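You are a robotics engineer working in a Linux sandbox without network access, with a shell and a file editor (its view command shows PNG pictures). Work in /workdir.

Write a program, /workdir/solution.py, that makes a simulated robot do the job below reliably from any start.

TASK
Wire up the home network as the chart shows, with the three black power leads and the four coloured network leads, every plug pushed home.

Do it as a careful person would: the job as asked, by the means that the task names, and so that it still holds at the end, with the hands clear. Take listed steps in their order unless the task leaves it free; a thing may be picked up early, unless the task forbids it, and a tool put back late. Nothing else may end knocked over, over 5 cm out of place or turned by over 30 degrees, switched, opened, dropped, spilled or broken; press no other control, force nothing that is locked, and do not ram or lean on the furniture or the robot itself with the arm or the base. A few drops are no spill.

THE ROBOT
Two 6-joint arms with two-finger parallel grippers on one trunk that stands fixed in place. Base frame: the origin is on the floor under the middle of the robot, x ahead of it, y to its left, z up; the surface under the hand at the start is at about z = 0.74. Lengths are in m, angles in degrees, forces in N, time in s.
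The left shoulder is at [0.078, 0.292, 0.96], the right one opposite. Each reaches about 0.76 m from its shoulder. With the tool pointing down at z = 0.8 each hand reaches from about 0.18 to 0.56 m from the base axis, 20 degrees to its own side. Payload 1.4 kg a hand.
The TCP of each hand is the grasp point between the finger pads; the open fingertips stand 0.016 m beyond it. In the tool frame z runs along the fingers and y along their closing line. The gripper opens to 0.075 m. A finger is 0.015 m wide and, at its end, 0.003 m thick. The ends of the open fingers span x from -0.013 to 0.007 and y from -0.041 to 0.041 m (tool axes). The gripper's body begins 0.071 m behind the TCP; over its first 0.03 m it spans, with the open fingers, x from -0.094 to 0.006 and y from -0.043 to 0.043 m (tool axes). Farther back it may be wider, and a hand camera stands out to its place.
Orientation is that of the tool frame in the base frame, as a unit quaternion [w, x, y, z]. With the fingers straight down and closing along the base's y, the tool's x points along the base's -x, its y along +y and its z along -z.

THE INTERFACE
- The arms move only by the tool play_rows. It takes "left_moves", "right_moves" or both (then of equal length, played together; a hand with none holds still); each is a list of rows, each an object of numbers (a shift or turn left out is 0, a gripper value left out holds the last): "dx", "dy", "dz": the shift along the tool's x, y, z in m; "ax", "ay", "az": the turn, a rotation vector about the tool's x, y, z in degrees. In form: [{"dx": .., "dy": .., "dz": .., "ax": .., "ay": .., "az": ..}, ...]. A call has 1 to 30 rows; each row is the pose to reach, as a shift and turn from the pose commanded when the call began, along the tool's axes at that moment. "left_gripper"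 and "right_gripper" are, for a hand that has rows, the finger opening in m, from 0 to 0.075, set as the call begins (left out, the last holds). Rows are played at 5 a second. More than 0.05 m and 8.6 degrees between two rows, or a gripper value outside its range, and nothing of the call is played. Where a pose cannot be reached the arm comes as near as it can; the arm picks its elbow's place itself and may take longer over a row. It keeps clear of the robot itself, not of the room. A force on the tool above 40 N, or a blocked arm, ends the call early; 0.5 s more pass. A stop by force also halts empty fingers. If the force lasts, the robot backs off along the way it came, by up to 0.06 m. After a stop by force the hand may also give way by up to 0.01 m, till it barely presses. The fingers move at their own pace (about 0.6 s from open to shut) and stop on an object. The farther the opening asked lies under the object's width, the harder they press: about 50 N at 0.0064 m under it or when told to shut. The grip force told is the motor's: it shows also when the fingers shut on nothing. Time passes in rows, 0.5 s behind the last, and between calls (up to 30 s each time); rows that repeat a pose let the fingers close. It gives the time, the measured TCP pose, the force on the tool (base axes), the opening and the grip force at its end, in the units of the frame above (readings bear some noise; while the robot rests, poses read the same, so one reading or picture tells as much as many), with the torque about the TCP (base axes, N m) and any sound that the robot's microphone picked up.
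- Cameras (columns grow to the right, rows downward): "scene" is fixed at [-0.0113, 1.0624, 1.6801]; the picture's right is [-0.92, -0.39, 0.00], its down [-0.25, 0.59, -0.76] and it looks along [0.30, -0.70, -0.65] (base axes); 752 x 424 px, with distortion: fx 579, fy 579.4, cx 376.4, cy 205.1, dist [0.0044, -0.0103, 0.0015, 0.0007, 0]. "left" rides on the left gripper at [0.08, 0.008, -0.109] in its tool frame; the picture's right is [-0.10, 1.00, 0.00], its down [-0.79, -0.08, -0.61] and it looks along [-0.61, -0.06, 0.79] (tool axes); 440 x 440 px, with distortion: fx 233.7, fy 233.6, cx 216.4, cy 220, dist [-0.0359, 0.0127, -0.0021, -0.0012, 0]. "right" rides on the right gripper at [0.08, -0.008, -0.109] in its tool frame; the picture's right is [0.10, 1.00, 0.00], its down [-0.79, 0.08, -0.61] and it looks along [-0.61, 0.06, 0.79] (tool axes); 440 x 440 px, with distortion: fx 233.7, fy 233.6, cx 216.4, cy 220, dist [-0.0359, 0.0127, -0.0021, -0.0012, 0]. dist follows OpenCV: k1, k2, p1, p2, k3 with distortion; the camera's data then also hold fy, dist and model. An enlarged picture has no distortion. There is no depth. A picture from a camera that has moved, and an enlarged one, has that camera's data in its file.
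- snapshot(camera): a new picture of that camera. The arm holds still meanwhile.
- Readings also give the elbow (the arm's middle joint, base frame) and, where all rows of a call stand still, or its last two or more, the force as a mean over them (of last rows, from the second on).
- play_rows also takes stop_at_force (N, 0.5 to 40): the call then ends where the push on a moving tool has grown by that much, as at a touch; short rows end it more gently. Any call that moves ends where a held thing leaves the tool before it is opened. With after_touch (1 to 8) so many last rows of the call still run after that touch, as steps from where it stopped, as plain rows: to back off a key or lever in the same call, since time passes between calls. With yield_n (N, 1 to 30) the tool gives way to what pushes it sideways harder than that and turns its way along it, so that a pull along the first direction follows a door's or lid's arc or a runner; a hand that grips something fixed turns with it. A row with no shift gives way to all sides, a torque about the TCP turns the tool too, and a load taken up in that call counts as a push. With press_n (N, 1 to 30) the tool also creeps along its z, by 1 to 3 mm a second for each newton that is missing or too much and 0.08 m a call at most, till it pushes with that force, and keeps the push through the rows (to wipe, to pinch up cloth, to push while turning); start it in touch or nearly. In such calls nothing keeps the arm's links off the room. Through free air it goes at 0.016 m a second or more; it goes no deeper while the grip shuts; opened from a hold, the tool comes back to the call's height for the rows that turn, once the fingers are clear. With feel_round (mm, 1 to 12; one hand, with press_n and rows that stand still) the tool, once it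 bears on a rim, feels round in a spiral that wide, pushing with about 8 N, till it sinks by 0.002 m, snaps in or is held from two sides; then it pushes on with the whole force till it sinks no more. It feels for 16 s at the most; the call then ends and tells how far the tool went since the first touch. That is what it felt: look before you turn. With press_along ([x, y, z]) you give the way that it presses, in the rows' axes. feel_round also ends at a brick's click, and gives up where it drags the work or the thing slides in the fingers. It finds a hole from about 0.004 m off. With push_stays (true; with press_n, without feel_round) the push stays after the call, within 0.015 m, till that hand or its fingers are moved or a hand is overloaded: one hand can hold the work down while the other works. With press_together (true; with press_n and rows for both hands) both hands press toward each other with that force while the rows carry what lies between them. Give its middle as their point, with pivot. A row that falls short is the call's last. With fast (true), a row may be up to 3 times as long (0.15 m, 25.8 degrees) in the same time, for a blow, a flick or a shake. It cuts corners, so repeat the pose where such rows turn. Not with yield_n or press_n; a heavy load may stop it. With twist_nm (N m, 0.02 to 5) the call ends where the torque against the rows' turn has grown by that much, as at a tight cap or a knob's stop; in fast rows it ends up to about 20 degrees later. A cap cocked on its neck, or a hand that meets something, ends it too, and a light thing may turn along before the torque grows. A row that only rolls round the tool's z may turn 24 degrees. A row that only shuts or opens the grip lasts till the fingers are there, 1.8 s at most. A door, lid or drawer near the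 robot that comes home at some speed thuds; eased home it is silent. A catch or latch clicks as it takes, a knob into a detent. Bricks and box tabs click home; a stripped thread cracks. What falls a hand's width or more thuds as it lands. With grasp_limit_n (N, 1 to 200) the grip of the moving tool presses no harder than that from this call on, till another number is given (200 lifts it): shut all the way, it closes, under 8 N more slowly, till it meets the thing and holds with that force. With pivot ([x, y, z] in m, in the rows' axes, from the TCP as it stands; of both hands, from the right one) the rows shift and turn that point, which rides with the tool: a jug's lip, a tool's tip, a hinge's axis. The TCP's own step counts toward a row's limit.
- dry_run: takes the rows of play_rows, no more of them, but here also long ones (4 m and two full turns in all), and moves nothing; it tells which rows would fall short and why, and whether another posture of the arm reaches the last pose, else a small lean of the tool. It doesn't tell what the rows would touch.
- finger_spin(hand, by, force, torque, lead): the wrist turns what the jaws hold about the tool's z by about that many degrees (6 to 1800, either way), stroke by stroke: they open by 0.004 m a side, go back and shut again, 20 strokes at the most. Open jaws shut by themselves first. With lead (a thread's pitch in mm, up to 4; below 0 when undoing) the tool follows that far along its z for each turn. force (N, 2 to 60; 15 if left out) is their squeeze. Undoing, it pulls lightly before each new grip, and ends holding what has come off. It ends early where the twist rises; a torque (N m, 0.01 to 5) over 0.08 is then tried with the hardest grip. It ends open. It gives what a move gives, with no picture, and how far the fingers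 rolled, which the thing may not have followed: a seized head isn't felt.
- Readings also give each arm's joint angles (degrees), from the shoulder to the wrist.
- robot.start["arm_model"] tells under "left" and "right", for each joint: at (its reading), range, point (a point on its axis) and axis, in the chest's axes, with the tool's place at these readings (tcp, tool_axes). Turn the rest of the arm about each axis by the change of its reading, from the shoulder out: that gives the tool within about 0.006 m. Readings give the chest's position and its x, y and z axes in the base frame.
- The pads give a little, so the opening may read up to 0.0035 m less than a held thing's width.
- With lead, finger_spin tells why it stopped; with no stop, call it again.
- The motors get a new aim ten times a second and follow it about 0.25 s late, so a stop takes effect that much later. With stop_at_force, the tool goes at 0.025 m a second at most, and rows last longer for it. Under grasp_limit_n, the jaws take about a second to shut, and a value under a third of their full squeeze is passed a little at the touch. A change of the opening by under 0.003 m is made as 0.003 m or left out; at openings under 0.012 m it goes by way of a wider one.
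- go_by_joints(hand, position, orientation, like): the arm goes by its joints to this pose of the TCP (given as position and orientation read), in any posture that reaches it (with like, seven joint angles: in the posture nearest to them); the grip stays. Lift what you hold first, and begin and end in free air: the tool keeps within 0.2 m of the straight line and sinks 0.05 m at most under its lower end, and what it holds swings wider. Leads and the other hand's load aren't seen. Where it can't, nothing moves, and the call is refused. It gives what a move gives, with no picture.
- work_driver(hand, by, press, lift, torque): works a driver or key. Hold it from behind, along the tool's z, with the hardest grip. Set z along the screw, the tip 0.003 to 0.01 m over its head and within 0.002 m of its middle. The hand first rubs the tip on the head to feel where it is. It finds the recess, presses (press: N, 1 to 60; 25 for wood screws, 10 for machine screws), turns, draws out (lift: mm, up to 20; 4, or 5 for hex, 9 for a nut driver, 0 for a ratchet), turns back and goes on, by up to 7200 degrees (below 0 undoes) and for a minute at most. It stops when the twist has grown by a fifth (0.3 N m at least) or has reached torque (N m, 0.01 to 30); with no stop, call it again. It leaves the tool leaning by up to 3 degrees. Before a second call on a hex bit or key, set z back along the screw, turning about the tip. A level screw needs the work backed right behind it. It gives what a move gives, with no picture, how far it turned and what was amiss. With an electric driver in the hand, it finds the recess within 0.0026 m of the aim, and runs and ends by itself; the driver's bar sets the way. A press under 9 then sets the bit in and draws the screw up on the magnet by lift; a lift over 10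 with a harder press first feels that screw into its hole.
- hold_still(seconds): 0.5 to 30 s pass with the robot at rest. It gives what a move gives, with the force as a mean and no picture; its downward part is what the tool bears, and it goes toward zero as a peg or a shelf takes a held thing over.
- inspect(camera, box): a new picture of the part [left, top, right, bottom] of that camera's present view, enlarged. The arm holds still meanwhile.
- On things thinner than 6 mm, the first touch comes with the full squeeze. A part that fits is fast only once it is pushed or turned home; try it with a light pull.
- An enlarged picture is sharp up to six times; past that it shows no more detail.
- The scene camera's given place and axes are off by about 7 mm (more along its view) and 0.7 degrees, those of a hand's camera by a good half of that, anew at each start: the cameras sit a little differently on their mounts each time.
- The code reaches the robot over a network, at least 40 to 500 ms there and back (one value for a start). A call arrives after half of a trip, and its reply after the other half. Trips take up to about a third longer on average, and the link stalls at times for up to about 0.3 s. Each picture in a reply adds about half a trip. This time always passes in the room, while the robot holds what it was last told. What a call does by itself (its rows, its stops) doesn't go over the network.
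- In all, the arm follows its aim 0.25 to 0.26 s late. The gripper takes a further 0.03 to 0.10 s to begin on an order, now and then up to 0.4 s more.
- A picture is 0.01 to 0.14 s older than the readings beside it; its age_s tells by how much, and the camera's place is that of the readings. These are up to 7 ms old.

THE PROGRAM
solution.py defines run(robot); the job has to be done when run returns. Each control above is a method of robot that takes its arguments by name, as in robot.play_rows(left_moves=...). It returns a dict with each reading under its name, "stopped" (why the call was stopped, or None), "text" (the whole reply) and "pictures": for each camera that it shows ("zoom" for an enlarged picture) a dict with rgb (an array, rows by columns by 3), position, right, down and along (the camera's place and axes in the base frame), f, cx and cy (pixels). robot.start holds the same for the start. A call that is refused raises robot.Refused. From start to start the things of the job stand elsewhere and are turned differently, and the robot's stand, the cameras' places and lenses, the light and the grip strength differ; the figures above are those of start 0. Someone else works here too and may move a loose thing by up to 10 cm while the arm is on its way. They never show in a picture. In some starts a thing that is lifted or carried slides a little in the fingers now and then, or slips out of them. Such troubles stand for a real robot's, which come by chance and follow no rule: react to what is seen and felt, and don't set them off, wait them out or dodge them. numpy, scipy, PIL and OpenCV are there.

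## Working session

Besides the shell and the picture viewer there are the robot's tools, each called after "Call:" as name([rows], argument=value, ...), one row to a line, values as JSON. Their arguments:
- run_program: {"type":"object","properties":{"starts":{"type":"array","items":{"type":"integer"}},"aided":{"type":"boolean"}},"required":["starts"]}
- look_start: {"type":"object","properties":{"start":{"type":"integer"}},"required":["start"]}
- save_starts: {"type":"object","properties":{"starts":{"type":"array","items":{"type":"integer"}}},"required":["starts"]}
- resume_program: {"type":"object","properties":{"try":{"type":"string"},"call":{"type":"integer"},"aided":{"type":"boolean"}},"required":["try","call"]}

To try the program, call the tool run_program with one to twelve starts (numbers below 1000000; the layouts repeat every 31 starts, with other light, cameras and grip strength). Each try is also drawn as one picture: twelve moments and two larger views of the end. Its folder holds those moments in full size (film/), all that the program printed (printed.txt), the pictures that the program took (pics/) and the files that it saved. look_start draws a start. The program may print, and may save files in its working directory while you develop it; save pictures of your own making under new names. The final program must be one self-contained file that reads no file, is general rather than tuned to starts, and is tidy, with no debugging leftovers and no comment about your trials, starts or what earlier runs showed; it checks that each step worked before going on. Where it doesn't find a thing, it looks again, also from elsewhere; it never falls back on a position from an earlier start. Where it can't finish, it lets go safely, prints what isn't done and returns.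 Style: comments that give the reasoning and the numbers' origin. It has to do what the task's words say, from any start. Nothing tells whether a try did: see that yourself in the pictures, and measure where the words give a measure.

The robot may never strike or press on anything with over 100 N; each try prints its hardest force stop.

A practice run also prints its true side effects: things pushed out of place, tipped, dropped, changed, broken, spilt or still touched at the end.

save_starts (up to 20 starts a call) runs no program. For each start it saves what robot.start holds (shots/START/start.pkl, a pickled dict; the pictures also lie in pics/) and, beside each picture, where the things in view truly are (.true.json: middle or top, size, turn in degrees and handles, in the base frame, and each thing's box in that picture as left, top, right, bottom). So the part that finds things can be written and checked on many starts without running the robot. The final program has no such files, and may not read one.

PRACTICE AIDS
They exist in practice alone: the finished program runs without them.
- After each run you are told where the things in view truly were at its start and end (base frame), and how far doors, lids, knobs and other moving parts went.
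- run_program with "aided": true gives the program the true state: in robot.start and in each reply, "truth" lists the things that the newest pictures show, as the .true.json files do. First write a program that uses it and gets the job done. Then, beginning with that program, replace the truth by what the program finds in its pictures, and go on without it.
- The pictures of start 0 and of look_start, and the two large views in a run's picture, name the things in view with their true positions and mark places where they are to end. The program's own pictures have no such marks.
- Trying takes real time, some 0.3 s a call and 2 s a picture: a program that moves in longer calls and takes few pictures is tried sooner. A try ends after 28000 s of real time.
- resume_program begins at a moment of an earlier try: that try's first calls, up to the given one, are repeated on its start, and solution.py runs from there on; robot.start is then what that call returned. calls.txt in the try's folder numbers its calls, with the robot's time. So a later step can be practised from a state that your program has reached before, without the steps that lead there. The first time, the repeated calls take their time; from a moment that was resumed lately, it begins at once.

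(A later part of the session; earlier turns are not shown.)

```bash
cd /workdir; sed -n 520,860p final.py
```

```text
    b = np.roll(a, -1)
    ends = np.cumsum(norm(pixels[b] - pixels[a]))
    at, starts = np.arange(spacing / 2, ends[-1], spacing), np.r_[0, ends[:-1]]
    k = np.searchsorted(ends, at)
    return part[a[k]], part[b[k]], ((at - starts[k]) / (ends[k] - starts[k]))[:, None], pixels[a]


def plug_edges(colour, picture, T, spacing=2.5, nose=True):
    """A plug's outline as seen at T: its parts' outlines, less what lies within another part and where the cable leaves the boot."""
    parts, edges = plug_parts(colour), Edges()
    lines = [silhouette(part, picture, T, spacing) for part in parts]
    for i, (part, (a, b, share, _)) in enumerate(zip(parts, lines)):
        point = a + share * (b - a)
        pixel = picture.project(apply(T, point))
        if i < 2:
            ok, step, weight = ~in_polygon(lines[1 - i][3], pixel, -0.7), HUES[colour], 1
            if inverse(T)[0, 3] > 0:
                ok &= ~in_polygon(lines[2][3], pixel, -0.7)
            if i == 0:
                ok &= a[:, 0] != b[:, 0]
        else:
            ok, step, weight = ~in_polygon(lines[1][3], pixel, -1.5) & nose, -LIGHT if colour == "black" else LIGHT, 0.3
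        edges += Edges.of(point[ok], unit(b - a)[ok], (part.mean(0) - point)[ok], step, weight)
    return edges


def fit_plug(picture, T, colour, spread, reach, turns=(0,), nose=True):
    """Plug to camera from a guess T that is good to reach, and its covariance; also the new covariance and the share of the outline
    that was found. Neighbouring edges err alike, so the picture's information counts as a quarter."""
    about, axes = apply(T, PLUG_MIDDLE), np.kron(np.eye(2), T[:3, :3])
    stiffness = 0.5 * axes @ np.linalg.inv(spread) @ axes.T
    scale = picture.focal[0] / norm(about) * MM  # pixels to the millimetre
    edges = plug_edges(colour, picture, T, max(2.5, scale), nose)
    poses = [nudge(T, np.r_[T[:3, 2] * angle, 0, 0, 0], about) for angle in turns]
    guess = first_guess(picture, edges, poses, int(reach / MM * scale), stiffness, about, 0.3)
    for size in (1.5, 1.0, 0.6):
        edges, reaches = plug_edges(colour, picture, guess, max(2.5, 0.7 * scale), nose), [max(1.5, size * scale)] * 2
        guess, _, share, information = align([picture], edges, T, 4 * stiffness, about, reaches, guess, 0.25 * scale)
    return guess, 0.5 * axes.T @ np.linalg.inv(stiffness + information / 4) @ axes, share


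def contrast(picture, T, colour):
    """The mean step in colour across a plug's outline; a black plug's shadow has the same shape, but a smaller step."""
    edges = plug_edges(colour, picture, T)
    pixel, normal = edges.seen(picture, T)
    steps = ((sample(picture.log, pixel + 2 * normal) - sample(picture.log, pixel - 2 * normal)) * edges.step).sum(1)
    return np.mean(steps * edges.weight * picture.sees(pixel))


def fit_lying_plug(picture, T, colour, spread, reach, rolls):
    """As fit_plug, for a plug that the twist in its cable may have rolled by one of these angles (degrees)."""
    fits = [fit_plug(picture, rolled(T, np.radians(roll)), colour, spread, reach, (-0.12, 0, 0.12)) for roll in rolls]
    return fits[np.argmax([contrast(picture, fit[0], colour) + 0.03 * (roll == 0) for fit, roll in zip(fits, rolls)])]


def fit_held_plug(picture, T, colour, spread):
    """As fit_plug, for a plug between the pads. If it isn't where it is expected, it has slid or tipped between them.
    A network plug's nose is left out: from behind it is as grey as the table."""
    nose = colour == "black"
    fits = [fit_plug(picture, T, colour, spread + doubt(0.5, 2, 0.5, 0.7, 0.3, 0.7), 3 * MM, nose=nose)]
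    if fits[0][2] < 0.8:
        for pitch in np.radians([-30, -20, -10, 0, 10, 20]):
            tipped = nudge(T, np.r_[T[:3, 1] * pitch, 0, 0, 0], apply(T, PLUG_MIDDLE))
            fits.append(fit_plug(picture, tipped, colour, spread + doubt(1, 5, 1, 5, 0.3, 2.5), 7 * MM, nose=nose))
    return max(fits, key=lambda fit: fit[2] + 0.15 * (fit is fits[0]))


def find_latch(picture, T, colour):
    """A network plug's grey latch reaches back over its coloured body. Gives the roll from T at which it shows as a stripe that
    lacks a good third of the body's colour, or None."""
    hue, angles = unit(HUES[colour] - HUES[colour].mean()), np.radians(np.arange(-60, 61, 3))

    def tint(points):
        return sample(picture.log, picture.project(points)) @ hue

    sideways = 2.4 * MM * unit(np.cross(T[:3, 0], T[:3, 3]))
    latch = np.array([apply(rolled(T, angle), LATCH) for angle in angles])
    body = np.median(tint(apply(T, np.outer(np.linspace(-20, -8, 7), [MM, 0, 0]))))
    stripe = np.mean(np.minimum(tint(latch + sideways), tint(latch - sideways)) - tint(latch), 1) / max(body, 0.3)
    return angles[stripe.argmax()] if stripe.max() > 0.35 else None


# ---------------------------------------------------------------------------------------------------------------------------------
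# The arms

SIDES = ("left", "right")
JOINTS = [0, 1, 3, 4, 5, 6]  # of the seven angles that are read, the third never moves
JOINT_STIFFNESS = np.array([350, 350, 350, 20, 20, 20.0])  # N m a radian: the torque over the angle by which a joint trails its aim
TRAVEL_Z = 0.11  # the fingertips clear the devices and the hanging leads


class Chain:
    """An arm's kinematics in the base frame, from the robot's own model."""

    def __init__(self, model, chest):
        self.at = np.radians(model["at"])[JOINTS]
        self.range = np.radians(model["range"])[JOINTS]
        self.range[2, 0] = np.radians(42)  # the robot reports a pose as out of reach before the elbow is straighter than this
        self.points = np.array(model["point"])[JOINTS] + chest
        self.axes = unit(np.array(model["axis"])[JOINTS])
        self.tool = pose(Rotation.from_matrix(np.array(model["tool_axes"]).T).as_matrix(), np.array(model["tcp"]) + chest)

    def joints(self, q):
        """The tool's pose, and a point on each joint's axis with that axis."""
        T, points, axes = np.eye(4), [], []
        for point, axis, angle in zip(self.points, self.axes, q - self.at):
            points.append(apply(T, point))
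            axes.append(T[:3, :3] @ axis)
            R = turn(axis * angle)
            T = T @ pose(R, point - R @ point)
        return T @ self.tool, np.array(points), np.array(axes)

    def forward(self, q):
        """The tool's pose and its Jacobian."""
        T, points, axes = self.joints(q)
        return T, np.vstack([axes.T, np.cross(axes, T[:3, 3] - points).T])

    def solve(self, target, q):
        """Joint angles near q that come closest to the target, and whether they reach it."""
        for _ in range(40):
            T, J = self.forward(q)
            error = twist_between(target, T, T[:3, 3])
            if np.abs(error).max() < 1e-5:
                return q, True
            step = np.linalg.solve(J.T @ J + 1e-5 * np.eye(6), J.T @ error)
            q = q + step / max(1, np.abs(step).max() / 0.4)
        return q, False

    def room(self, q):
        """The least distance of a joint from its end."""
        return np.minimum(q - self.range[:, 0], self.range[:, 1] - q).min()

    def clearance(self, q):
        """How far the hand (a ball round its camera and one round its body) is from where the robot stops it: a bar across the
        trunk's front, and the upper arm. The sizes follow the limits that dry_run reports."""
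        T, points, _ = self.joints(q)
        hand, gaps = apply(T, [(0.091, 0, -0.124), (-0.033, 0, -0.048)]), []
        for a, b in (np.array([(0.123, -0.4, 0.829), (0.123, 0.4, 0.829)]), points[1:3]):
            nearest = a + np.outer(np.clip((hand - a) @ (b - a) / ((b - a) @ (b - a)), 0, 1), b - a)
            gaps.append(norm(hand - nearest) - [0.057, 0.115])
        return np.min(gaps)


class Belief:
    """A Kalman filter over the rack's place (x, y, z, yaw) and, for each arm, six joint offsets, a twist of the tool that passes as
    the arm moves on, and the twist of the camera on its mount."""
    PASSING = np.array([0.003] * 3 + [0.8 * MM] * 3)

    def __init__(self):
        self.reset()

    def reset(self):
        """The rack stands somewhere ahead on the table. The other spreads follow the robot's description: 2 to 6 degrees at the
        tool, and about 4 mm and 0.4 degrees for a hand's camera."""
        arm = np.r_[[0.025] * 3, [0.045] * 3, self.PASSING, [0.006] * 3, 3 * MM, 3 * MM, 4.5 * MM]
        self.x = np.r_[0.52, 0.04, 0.738, np.zeros(37)]
        self.P = np.diag(np.r_[0.08, 0.1, 0.007, 0.1, arm, arm] ** 2)

    def rack(self, x=None):
        """The rack's pose in the base frame."""
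        x = self.x if x is None else x
        return pose(turn([0, 0, x[3]]), x[:3])

    def fade(self, first, share):
        """Keeps only a share of the passing twist that begins at that index."""
        part = slice(first, first + 6)
        self.x[part] *= share
        self.P[part] *= share
        self.P[:, part] *= share
        self.P[part, part] += (1 - share ** 2) * np.diag(self.PASSING ** 2)

    def slope(self, model, about):
        """How the pose model(x) twists with each part of the state."""
        T = model(self.x)
        return np.array([twist_between(model(self.x + 1e-6 * e), T, about) for e in np.eye(len(self.x))]).T * 1e6

    def update(self, H, information, pull):
        gain = self.P @ H.T @ np.linalg.inv(np.eye(len(H)) + information @ H @ self.P @ H.T)
        self.x = self.x + gain @ pull
        self.P = self.P - gain @ information @ H @ self.P
        self.P = (self.P + self.P.T) / 2

    def observe(self, model, about, pictures, edges, reaches, guess, least, rough=1.0):
        """Fits the edges, whose pose in the camera is model(x), and takes the fit in if it finds the least share of them and is
        no great surprise. An edge is good to half a pixel, a whole fit at best to 0.06 degrees and 0.2 mm (times rough)."""
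        noise, floor = 0.5, rough ** 2 * variances(0.001, 0.2 * MM)
        T, H = model(self.x), self.slope(model, about)
        spread = H @ self.P @ H.T + floor
        stiffness = noise ** 2 * np.linalg.inv(4 * spread)
        fitted, hits, share, information = align(pictures, edges, T, stiffness, about, reaches, guess)
        twist = twist_between(fitted, T, about)
        good = hits > 20 and share > least and twist @ np.linalg.solve(spread, twist) < 40
        if good:
            limit = np.linalg.inv(noise ** 2 * np.eye(6) + information @ floor)
            self.update(H, limit @ information, limit @ (information + stiffness) @ twist)
        return good


class Arm:
    """One arm with its camera. Targets are true poses of the tool in the rack's frame; the belief turns them into readings."""

    def __init__(self, robot, side, belief):
        self.robot, self.side, self.belief = robot, side, belief
        self.sign, self.first = 1 if side == "left" else -1, 4 + 18 * SIDES.index(side)  # first: where its part of the state begins
        self.chain = Chain(robot.start["arm_model"][side], np.array(robot.start["chest position"]))
        self.posture = list(robot.start[side + "_joint angles"])
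        self.reading, self.wide, self.held, self.sounds = None, None, None, []
        self.read(robot.start)
        self.told_mount = inverse(self.reading) @ Picture(robot.start["pictures"][side]).reported

    def ask(self, control, **arguments):
        try:
            reply = control(**arguments)
        except self.robot.Refused as refusal:
            raise Trouble(str(refusal)) from refusal
        if reply.get("heard"):
            self.sounds.append(str(reply["heard"]))
        return reply

    def heard(self, sound):
        return any(sound in text for text in self.sounds)

    def read(self, reply):
        w, x, y, z = reply[self.side + "_orientation"]
        reading = pose(Rotation.from_quat([x, y, z, w]).as_matrix(), reply[self.side + "_position"])
        if self.reading is not None:
            moved = twist_between(reading, self.reading, self.reading[:3, 3])
            self.belief.fade(self.first + 6, np.exp(-norm(moved[3:]) / 0.25 - norm(moved[:3]) / 0.8))
        self.reading, self.q = reading, np.radians(reply[self.side + "_joint angles"])[JOINTS]
        self.gap, self.force = reply[self.side + "_finger_gap"], np.array(reply[self.side + "_force"])

    def errors(self, x=None):
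        """This arm's part of a state: the joint offsets, the passing twist and the mount's twist."""
        return (self.belief.x if x is None else x)[self.first:self.first + 18].reshape(3, 6)

    def mount(self, x=None):
        """The camera's true pose in the tool's frame."""
        twist = self.errors(x)[2]
        return pose(position=twist[3:]) @ self.told_mount @ pose(turn(twist[:3]))

    def tool(self, x=None):
        """The tool's true pose in the rack's frame."""
        offsets, passing, _ = self.errors(x)
        bend = self.chain.forward(self.q + offsets)[0] @ inverse(self.chain.forward(self.q)[0])
        return inverse(self.belief.rack(x)) @ bend @ self.reading @ twist_pose(passing)

    def camera(self, x=None):
        return self.tool(x) @ self.mount(x)

    def miss(self, target):
        return twist_between(self.tool(), target, target[:3, 3])

    def reading_for(self, target):
        """What the motors read when the tool truly stands at the target."""
        offsets, passing, _ = self.errors()
        true = self.belief.rack() @ target @ inverse(twist_pose(passing))
        q, _ = self.chain.solve(true, self.q + offsets)
        return self.chain.forward(q - offsets)[0] @ inverse(self.chain.forward(q)[0]) @ true

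    def loaded(self, target, point, force):
        """The command under which the soft joints hold the tool at the target while a point of it pushes ahead with that force.
        Without this the wrist gives way and the plug jams askew in the port's mouth."""
        goal = self.reading_for(target)
        q, _ = self.chain.solve(goal @ inverse(self.reading) @ self.chain.forward(self.q)[0], self.q)
        T, J = self.chain.forward(q)
        push = self.belief.rack()[:3, 0] * force
        give = J.T @ np.r_[np.cross(T[:3, :3] @ point, push), push] / JOINT_STIFFNESS
        return goal @ inverse(T) @ self.chain.forward(q + give)[0]

    def reaches(self, *targets):
        """Whether the arm can pass these poses one after the other, with 2 degrees and 5 mm to spare."""
        offsets, q = self.errors()[0], self.q
        for target in targets:
            q, solved = self.chain.solve(self.belief.rack() @ target, q + offsets)
            q = q - offsets
            if not solved or self.chain.room(q) < 0.04 or self.chain.clearance(q) < 0.005:
                return False
        return True

    def play(self, goals, step=0.035, grip=None, gently=False):
        """Passes through poses that are given from the tool's present one, in rows of at most step and 7.5 degrees (the robot allows
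        0.05 and 8.6). gently ends the move at 20 N, which is just more than the joints' friction shows as."""
        poses = [np.eye(4)]
        for goal in goals:
            last = poses[-1]
            rotation, shift = turn_of(last[:3, :3].T @ goal[:3, :3]), goal[:3, 3] - last[:3, 3]
            count = int(max(norm(shift) / step, norm(rotation) / 0.13)) + 1
            poses += [pose(last[:3, :3] @ turn(rotation * k / count), last[:3, 3] + shift * k / count) for k in range(1, count + 1)]
        for first in range(0, len(poses) - 1, 30):
            moves = [inverse(poses[first]) @ T for T in poses[first + 1:first + 31]]
            rows = [np.r_[T[:3, 3], np.degrees(turn_of(T[:3, :3]))].tolist() for T in moves]
            options = {self.side + "_moves": [dict(zip(("dx", "dy", "dz", "ax", "ay", "az"), row)) for row in rows]}
            if grip is not None:
                options[self.side + "_gripper"] = float(grip)
            if gently:
                options["stop_at_force"] = 20
            reply = self.ask(self.robot.play_rows, **options)
            self.read(reply)
            if reply["stopped"] or "out of reach" in reply["text"]:
                raise Trouble(reply["stopped"] or "the arm fell short of its aim")

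    def grip(self, gap):
        self.play([np.eye(4)] * 3, grip=gap)

    def shut(self):
        """The second call lets the pads sink in before the opening is read."""
        self.grip(0)
        self.grip(0)

    def go(self, *targets, **options):
        """Through the targets; the last row is repeated, since the arm trails its aim."""
        goals = [inverse(self.reading) @ self.reading_for(target) for target in targets]
        self.play(goals + goals[-1:], **options)

    def set_down(self, path):
        self.go(*path[:-1], step=0.015)
        self.go(path[-1], step=0.015, gently=True)

    def travel(self, target, **options):
        """To the target by way of the travelling height; the way bulges where the straight one can't be taken."""
        start, end = (shifted(T, z=max(0, TRAVEL_Z - T[2, 3])) for T in (self.tool(), target))
        twist = twist_between(end, start, start[:3, 3])
        ways = [[shifted(nudge(start, share * twist, start[:3, 3]), x, 0, z) for share in (0.2, 0.4, 0.6, 0.8)]
                for x, z in ((0, 0), (0.04, 0), (-0.04, 0), (0, 0.05), (0.08, 0.02))]
        self.go(start, *next((way for way in ways if self.reaches(*way)), []), end, target, **options)

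    def swing(self, target):
        """To the target by the joints, in the posture that the arm began in."""
        goal = self.reading_for(target)
        orientation = np.roll(Rotation.from_matrix(goal[:3, :3]).as_quat(), 1).tolist()
        self.read(self.ask(self.robot.go_by_joints, hand=self.side, position=goal[:3, 3].tolist(), orientation=orientation,
                           like=self.posture))

    def settle(self, target, tolerance, tries):
        """Friction makes small moves fall short or jump, so the miss (mm along the rack's axes) is taken out bit by bit.
        More than 12 N means that the fingers touch something."""
        for _ in range(tries):
            miss, tool = self.miss(target), self.tool()
            if (np.abs(miss[3:]) < MM * np.array(tolerance)).all() and np.abs(miss[:3]).max() < 0.03 or norm(self.force) > 12:
                break
            self.go(nudge(tool, -0.6 * miss, tool[:3, 3]))
```

```bash
cd /workdir; sed -n 860,1200p final.py
```

```text
            self.go(nudge(tool, -0.6 * miss, tool[:3, 3]))

    def masked(self, picture, margin):
        if margin:
            picture.hide([apply(inverse(self.mount()), solid) for solid in hand_solids(self.gap)], margin)
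        return picture

    def snapshot(self, margin=2 * MM):
        """A picture without the hand in it (margin 0 keeps it); the camera's reported place is the freshest reading."""
        self.wide = Picture(self.ask(self.robot.snapshot, camera=self.side)["pictures"][self.side])
        self.reading = self.wide.reported @ inverse(self.told_mount)
        return self.masked(self.wide, margin)

    def zoom(self, point, half, margin=MM):
        """An enlarged picture round a point of the rack's frame, about half to each side of it; it is sharp up to six times."""
        local, size = apply(inverse(self.camera()), point), self.wide.free.shape[0]
        reach = int(np.clip(half / norm(local) * self.wide.focal[0], size / 12, size / 2 - 1))
        x, y = np.clip(np.round(self.wide.project(local)), reach, size - reach)
        box = [int(x - reach), int(y - reach), int(x + reach), int(y + reach)]
        return self.masked(Picture(self.ask(self.robot.inspect, camera=self.side, box=box)["pictures"]["zoom"]), margin)

    def see_fingers(self):
        """Learns how the camera sits on its mount from where the fingers show; tells whether they were found."""
        def model(x):
            return inverse(self.mount(x))

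        wide, edges, T = self.snapshot(0), finger_edges(self.gap), model(self.belief.x)
        about = T[:3, 3]
        best, shift, _ = search(wide, edges, [nudge(T, np.r_[0, 0, 0, about * k], about) for k in np.arange(-3, 4) * 0.02], 16)
        guess = nudge(best, np.r_[0, 0, 0, shift / wide.focal * best[2, 3], 0], about)
        guess = align([wide], edges, T, firmness(0.007, 0.004), about, [3, 2], guess)[0]
        pictures = [wide, self.zoom(apply(self.tool(), [0, 0, -0.008]), 0.052, 0)]
        return self.belief.observe(model, about, pictures, edges, [3, 2, 1.5, 1.5], guess, 0.6)

    def rack_in_camera(self, x=None):
        return inverse(self.camera(x))

    def facing(self):
        """The point of the rack in front of the camera, in the camera's frame."""
        return apply(self.rack_in_camera(), [0, np.clip(self.camera()[1, 3], -0.3, 0.3), PORT_Z])

    def see_rack(self, pictures, filled=(), guess=None, rough=1.0):
        """Takes in pictures of the rack that show it about where it is believed to be; tells whether they did."""
        edges = rack_edges(filled) + device_ends(self.camera()[:3, 3])
        return self.belief.observe(self.rack_in_camera, self.facing(), pictures, edges, (3, 2.5, 2, 1.5), guess, 0.5, rough)

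    def find_rack(self, rough=1.0):
        """Looks for the rack in all the places where the filter allows it to be."""
        picture = self.snapshot(4 * MM)
        T, H = self.rack_in_camera(), self.belief.slope(self.rack_in_camera, self.facing())
        spread = 1.5 * H @ self.belief.P @ H.T + variances(0.005, 0.002)
        for seed in range(3):
            found = locate_rack(picture, T, spread, self.facing(), seed)
            fits = [fit_rack(picture, rack_edges(), start, wide) for start, wide in ((found, False), (found, True), (T, False))]
            if self.see_rack([picture], guess=max(fits, key=lambda fit: fit[1])[0], rough=rough):
                return True
        return False


# ---------------------------------------------------------------------------------------------------------------------------------
# Tracing the leads in views of the table from several places

COLOURS = tuple(HUES)
CHROMA = {"red": 0.9, "yellow": 1.0, "green": 0.52, "blue": 0.7}  # how far a lead's log colour lies from grey
CABLE_LENGTH, CABLE_STEP = 0.312, 0.006
STRAIN = 2.0  # the cost of a bend between two steps of a cable, by the radian squared; a step of the right colour earns up to 1

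# Spots along and across a plug's outline (mm from the body's middle), and whether they are of its colour.
TEMPLATE = np.array([(x, y, 1) for x in (8.5, 4, 0, -4, -8.5) for y in (-4.2, 0, 4.2)]
                    + [(x, 0, 1) for x in (-14, -18, -22, -26, -30)]
                    + [(x, y, -1) for x in (8, 0, -8) for y in (-10.5, 10.5)]
                    + [(x, y, -1) for x in (-21, -28) for y in (-6.5, 6.5)]
                    + [(x, y, -1) for x in (19, 23) for y in (-5.5, 5.5)] + [(28, 0, -1), (32, 0, -1)])


class View:
    """A picture, freed of distortion, with its camera's pose in the rack's frame. For each lead's colour it holds a map of two
    values: how much a pixel speaks for that colour, and how much it has to say at all."""

    def __init__(self, picture, camera):
        self.camera, self.shape = camera, picture.free.shape
        K = np.array([[picture.focal[0], 0, picture.centre[0]], [0, picture.focal[1], picture.centre[1]], [0, 0, 1]])
        self.matrix = (K @ inverse(camera)[:3]).astype(np.float32)
        grid = np.dstack([*np.indices(self.shape)[::-1], np.ones(self.shape)]) @ np.linalg.inv(K).T
        source = picture.project(grid)
        log, free = sample(picture.log, source), picture.sees(source)
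        free[[0, -1]] = free[:, [0, -1]] = False
        rays = grid @ camera[:3, :3].T
        x, y, _ = np.moveaxis(camera[:3, 3] - rays * (camera[2, 3] / np.minimum(rays[..., 2:], -0.05)), -1, 0)  # on the table
        table = free & (x > TABLE_EDGE) & (x < 0) & (np.abs(y) < 0.45)
        board = self.covered(box_corners(BOARD_X - MM, 0.1, -BOARD_Y, BOARD_Y, -MM, BOARD_Z + MM))
        router, switch = (self.covered(box_corners(-MM, 0.1, (right - 11) * MM, (left + 11) * MM, BOARD_Z - MM, TOP_Z + MM))
                          for left, right, _ in (DEVICES["router"], DEVICES["switch"]))
        # The grey table tells the camera's colour cast.
        light = log.mean(2)
        chroma = log - light[..., None]
        chroma = chroma - (np.median(chroma[table], 0) if table.any() else 0)
        strength, shares = norm(chroma), {}
        for colour, full in CHROMA.items():
            along = chroma @ unit(HUES[colour] - HUES[colour].mean())
            behind = 0.42 * {"yellow": board, "blue": switch}.get(colour, 0)  # the wood is yellowish, the switch bluish
            shares[colour] = ramp((along - behind) / full, 0.15, 0.52) * ramp(along / (strength + 1e-6), 0.8, 0.92)
        coloured = np.max(list(shares.values()), 0)
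        # Black is what is grey, dark, and narrower than 24 mm; the shadows of the rack and the arm are wider.
        size = 2 * int(0.012 * picture.focal[0] / max(camera[2, 3], 0.15)) + 1
        ambient = cv2.morphologyEx(light, cv2.MORPH_CLOSE, cv2.getStructuringElement(cv2.MORPH_ELLIPSE, (size, size)))
        shares["black"] = ramp(ambient - light, 0.15, 0.5) * ramp(strength, 0.3, 0.15)
        shade = ramp(np.percentile(light[table], 70) - light, 0.35, 0.7) if table.any() else 0
        # A pixel says little far to the side, behind a lead of another colour, and (about black) before anything dark.
        trust = free * ramp(np.abs(y - camera[1, 3]), 0.3, 0.15)
        self.maps, self.ground_y = {}, y.astype(np.float16)
        for colour, share in shares.items():
            weight = trust * (1 - 0.85 * np.clip(np.maximum(coloured, shares["black"] * 0.7) - share, 0, 1))
            if colour == "black":
                weight = weight * (x > TABLE_EDGE + 3 * MM) * ~(router | switch | board) * (1 - 0.65 * shade * (1 - share))
            self.maps[colour] = (255 * np.dstack([share * weight, weight])).astype(np.uint8)

    def pixels(self, points):
        seen = np.asarray(points, np.float32) @ self.matrix[:, :3].T + self.matrix[:, 3]
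        return seen[..., :2] / np.maximum(seen[..., 2:], 0.01)

    def covered(self, corners):
        mask = np.zeros(self.shape, np.uint8)
        cv2.fillConvexPoly(mask, cv2.convexHull(np.clip(self.pixels(corners), -5000, 5000).round().astype(np.int32)), 1)
        return mask > 0

    def forget(self, low, high):
        """Blanks a stretch of the table."""
        for values in self.maps.values():
            values[(self.ground_y > low) & (self.ground_y < high)] = 0


def vote(samples):
    """From -1 (bare in the views that see a point) to 1 (of that colour in all of them).
    One view alone says nothing about depth, so the strongest yes counts only in part."""
    yes, weight = np.moveaxis(np.sum(samples, 0, dtype=np.float32), -1, 0) / 255
    strongest = np.max([values[..., 0] for values in samples], 0) * np.float32(0.7 / 255)
    return (2 * yes - weight - strongest) / (weight - strongest + 0.35)


def evidence(views, colour, points):
    return vote([sample(view.maps[colour], view.pixels(points)) for view in views])


def nearest_views(views, point, count):
    return sorted(views, key=lambda view: abs(view.camera[1, 3] - point[1]))[:count]


def heading(yaw, pitch):
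    return np.stack([np.cos(yaw) * np.cos(pitch), np.sin(yaw) * np.cos(pitch), np.sin(pitch)], -1)


def same_body(a, b):
    """Whether two plugs' axes come closer than their bodies allow."""
    spine = np.outer([-24, -18, -12, -6, 0], [MM, 0, 0])
    return norm(apply(a, spine)[:, None] - apply(b, spine)).min() < 6.5 * MM


def plug_likeness(views, colour, states):
    """How well the template fits the views at states that hold the body's middle, yaw and pitch."""
    axis, samples = heading(states[:, 3], states[:, 4]), []
    for view in views:
        across = unit(np.cross(axis, states[:, :3] - view.camera[:3, 3]))
        points = states[:, None, :3] + MM * (TEMPLATE[:, :1] * axis[:, None] + TEMPLATE[:, 1:2] * across[:, None])
        samples.append(sample(view.maps[colour], view.pixels(points)))
    value = vote(samples)
    return np.where(TEMPLATE[:, 2] > 0, value, -0.7 * value).mean(1)


def breed_plug(views, colour, middle, rng):
    """The best state near a point for either way round, as (likeness, state); the cable decides later which end is the nose.
    A plug likes to lie level on the table, with its axis 6 mm up."""
    states = np.c_[np.tile(middle, (720, 1)), np.linspace(-np.pi, np.pi, 720), np.zeros(720)]
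    for spread in (1, 0.7, 0.5, 0.3, 0.15):
        varied = np.arange(len(states)) % 10 > 0
        states += spread * rng.normal(size=states.shape) * [3 * MM, 3 * MM, 3 * MM, 0.12, 0.15] * varied[:, None]
        states[:, 2] = np.maximum(states[:, 2], 6 * MM + 12 * MM * np.abs(states[:, 4]))
        score = plug_likeness(views, colour, states) - 2 * (states[:, 2] - 6 * MM) - 0.05 * np.abs(states[:, 4])
        order = np.argsort(-score)
        same = np.cos(states[order, 3] - states[order[0], 3]) > 0
        best = [order[same][:10], order[~same][:10]]
        leaders = [(score[side[0]], states[side[0]]) for side in best if len(side)]
        states = np.repeat(states[np.concatenate(best)], 20, 0)
    return leaders


def find_plugs(views, colour, count):
    """Likely loose plugs of that colour, the best first, as (likeness, pose). They are bred from the thickest blobs over the table."""
    heights = MM * np.array([6, 11, 17, 24, 32, 41, 51])
    grid = np.stack(np.meshgrid(np.arange(-0.3, 0, 0.003), np.arange(-0.55, 0.55, 0.003), heights, indexing="ij"), -1)
    volume = cv2.GaussianBlur(evidence(views, colour, grid), (0, 0), 1.1) - 2 * heights.astype(np.float32)
    top, level = volume.max(2), volume.argmax(2)
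    peaks = np.argwhere((top == cv2.dilate(top, np.ones((5, 5)))) & (top > 0))
    rng, found, plugs = np.random.default_rng(0), [], []
    for i, j in sorted(peaks, key=lambda at: -top[tuple(at)])[:3 * count]:
        middle = grid[i, j, level[i, j]]
        found += breed_plug(nearest_views(views, middle, 5), colour, middle, rng)
    for score, state in sorted(found, key=lambda leader: -leader[0]):
        plug = plug_pose(state[:3], state[3], state[4])
        if score > 0.25 and not any(same_body(plug, other) and plug[:3, 0] @ other[:3, 0] > 0 for _, other in plugs):
            plugs.append((score, plug))
    return plugs[:count]


def rest_cost(points):
    """A cable likes to lie on the table, with its axis 2 mm up, and can't be inside the rack."""
    x, y, z = np.moveaxis(points, -1, 0)
    return 2 * np.abs(z - 2 * MM) + (z / 0.13) ** 2 + 2 * ((x > 0.004) & (z < TOP_Z) & (np.abs(y) < BOARD_Y))


def distinct(points, angles, order, size, count):
    """The first count in that order of which no two have their point and their heading in the same cell of that size."""
    cells = np.round(np.c_[points[order], 0.015 * angles[order]] / size).astype(int) @ 409 ** np.arange(5)
    return order[np.sort(np.unique(cells, return_index=True)[1])[:count]]


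def follow(views, colour, plug):
    """Beam search along the cable from a plug, to well past its middle: the best few courses of each length, as (score, points)."""
    width = 200
    yaw, pitch, _ = plug_angles(plug)
    bends = np.radians(list(product((0, -4, 4, -9, 9, -16, 16, -26, 26), (0, -7, 7, -16, 16))))
    strain = (bends ** 2).sum(1) * STRAIN
    courses = apply(plug, BOOT_END + [[CABLE_STEP, 0, 0], [0, 0, 0]])[None]
    angles, score, found = np.array([[yaw + np.pi, -pitch]]), np.zeros(1), [(0.0, courses[0])]
    for count in range(1, 37):
        parent = np.repeat(np.arange(len(courses)), len(bends))
        angles = (angles[:, None] + bends).reshape(-1, 2)
        at = courses[parent, -1] + CABLE_STEP * heading(*angles.T)
        grounded = (at[:, 2] < 2 * MM) & (at[:, 0] > TABLE_EDGE)
        at[grounded, 2], angles[grounded, 1] = 2 * MM, 0
        score = score[parent] + evidence(nearest_views(views, at[0], 6), colour, at) - np.tile(strain, len(score)) - rest_cost(at)
        order = np.argsort(-score)[:10 * width]
        if count % 2 == 0:
            found += [(score[i], np.vstack([courses[parent[i]], at[i]])) for i in distinct(at, angles, order, 0.012, 4)]
        keep = distinct(at, angles, order, 0.004, width)
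        courses, angles, score = np.concatenate([courses[parent[keep]], at[keep, None]], 1), angles[keep], score[keep]
    return found


def course_ends(found):
    """The scores, last points, last directions and lengths of the courses that follow gives."""
    return (np.array([score for score, _ in found]), np.array([course[-1] for _, course in found]),
            unit(np.array([course[-1] - course[-2] for _, course in found])),
            np.array([len(course) - 2 for _, course in found]) * CABLE_STEP)


def join(views, colour, first, second):
    """The best whole cable from the courses that leave two plugs, with a smooth bridge of the length that is left between them.
    Gives its mean score and 105 points, 3 mm apart; the cable's known length tells one black lead from another where they cross."""
    (s0, p0, d0, l0), (s1, p1, d1, l1) = course_ends(first), course_ends(second)
    left = CABLE_LENGTH - l0[:, None] - l1
    i, j = np.nonzero((left > 0.02) & (norm(p0[:, None] - p1) < left + 0.012))
    if len(i) == 0:
        return -1.0, None
    best = np.argsort(-(s0[i] + s1[j] + 0.4 * left[i, j] / CABLE_STEP))[:1500]
    i, j = i[best], j[best]
    # The bridge is a Hermite curve whose bulge is sized to give it the length that is left.
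    left, t = left[i, j], np.linspace(0, 1, 17)[:, None]
    chord = p0[i, None] + (3 * t ** 2 - 2 * t ** 3) * (p1[j] - p0[i])[:, None]
    bulge = t * (1 - t) ** 2 * d0[i, None] + t ** 2 * (1 - t) * d1[j, None]
    size = left.copy()
    for _ in range(5):
        bridge = chord + size[:, None, None] * bulge
        size = np.clip(size + 1.5 * (left - norm(np.diff(bridge, axis=1)).sum(1)), 0.9 * left, 2.2 * left)
    bridge[..., 2] = np.where(bridge[..., 0] > TABLE_EDGE, np.maximum(bridge[..., 2], 2 * MM), bridge[..., 2])
    links = np.diff(bridge, axis=1)
    steps, middles = norm(links) / CABLE_STEP, bridge[:, 1:] - links / 2
    bends = norm(np.diff(np.concatenate([d0[i, None], unit(links), -d1[j, None]], 1), axis=1))
    score = (s0[i] + s1[j] + ((evidence(views, colour, middles) - rest_cost(middles)) * steps).sum(1)
             - STRAIN * (bends ** 2).sum(1) / steps.mean(1) - ((steps.sum(1) * CABLE_STEP - left) / 0.008) ** 2)
    k = score.argmax()
    course = np.vstack([first[i[k]][1][1:-1], bridge[k], second[j[k]][1][-2:0:-1]])
    along = np.r_[0, np.cumsum(norm(np.diff(course, axis=0)))]
    even = np.column_stack([np.interp(np.linspace(0, along[-1], 105), along, axis) for axis in course.T])
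    return score[k] * CABLE_STEP / CABLE_LENGTH, even


def find_leads(views, colour, count, plugs, seated):
    """The likeliest count leads between the plugs (likeness, pose), as (score, index, index, course). The first few plugs are
    seated, each of another lead. Also the margin over the best choice that gives one of these another partner."""
    likeness, poses = [score for score, _ in plugs], [plug for _, plug in plugs]
    courses, leads, choices = [follow(views, colour, plug) for plug in poses], [], []
    for a, b in combinations(range(len(poses)), 2):
        if b >= seated and not same_body(poses[a], poses[b]):
            score, course = join(nearest_views(views, (poses[a][:3, 3] + poses[b][:3, 3]) / 2, 7), colour, courses[a], courses[b])
            if course is not None:
                leads.append((score + (likeness[a] + likeness[b]) / 2, a, b, course))
    for choice in combinations(sorted(leads, key=lambda lead: -lead[0])[:30], count):
        ends = [end for lead in choice for end in lead[1:3]]
        if (len(set(ends)) == len(ends) and set(ends) >= set(range(seated))
                and not any(same_body(poses[a], poses[b]) for a, b in combinations(ends, 2))):
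            choices.append((sum(lead[0] for lead in choice), sorted(choice, key=lambda lead: lead[1])))
    if not choices:
        return [], 0
    top, best = max(choices, key=lambda choice: choice[0])
    rivals = [score for score, choice in choices
              if not all(same_body(poses[ours[2]], poses[theirs[2]]) for ours, theirs in zip(best[:seated], choice))]
    return best, top - max(rivals, default=0)


# ---------------------------------------------------------------------------------------------------------------------------------
# Leads as obstacles, and grasps. A spot of an obstacle is a row: point, radius, direction, and how bad it is to meet it.

def plug_spots(plug):
    """15 spots, 3 mm apart, from the boot to the nose."""
    x, radius = MM * np.arange(-33, 10, 3), MM * np.array([3, 4, 4, 5, 7, 7, 7, 7, 7, 7, 7, 6, 5, 5, 4])
    return np.c_[apply(plug, np.outer(x, [1, 0, 0])), radius, np.tile(plug[:3, 0], (len(x), 1)), np.ones(len(x))]


def cable_spots(course, anchored):
    """Close to a plug that is home a cable has no slack: pressing on it there pulls the plug out."""
    along = np.linspace(0, CABLE_LENGTH, len(course))
    harm = 1 + anchored[0] * (0.06 / (along + 0.015)) ** 2 + anchored[1] * (0.06 / (along[::-1] + 0.015)) ** 2
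    return np.c_[course, np.full(len(course), 2.3 * MM), unit(np.gradient(course, axis=0)), harm]


def rack_spots(filled):
    """Points and radii of what must not be touched: the board, the devices, the chart behind them, and the plugs that are home."""
    section = [(6, 8), (6, 17), (6, 26), (0, 35), (0, 45), (0, 55), (0, 63), (1, 70), (15, 70), (35, 70), (60, 70)]
    section += [(115, z) for z in range(80, 300, 20)]
    spots = [(x * MM, y, z * MM, 2 * MM) for x, z in section for y in np.arange(-BOARD_Y, BOARD_Y, 0.008)]
    return np.vstack([spots] + [plug_spots(port_pose(name))[:12, :4] for name in filled])


def near(spots, point, radius):
    return spots[norm(spots[:, :2] - point[:2]) < radius]


class Lead:
    """Two plugs' poses, the ports that they are in (None if loose), and the cable's course from the first to the second."""

    def __init__(self, colour, plugs, ports, course):
        self.colour, self.plugs, self.ports, self.course = colour, list(plugs), list(ports), course

    def spots(self, end=0):
        """135 spots from the nose of the plug at that end to the other's: the cable begins at 15 and has its middle at 67."""
        cable = cable_spots(self.course, [port is not None for port in self.ports])
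        return np.vstack([plug_spots(self.plugs[0])[::-1], cable, plug_spots(self.plugs[1])])[::-1 if end else 1]

    def side(self, end):
        """1 if the cable bends to the right from the plug at that end, else -1. The plugs' places don't tell: they may lie crossed."""
```

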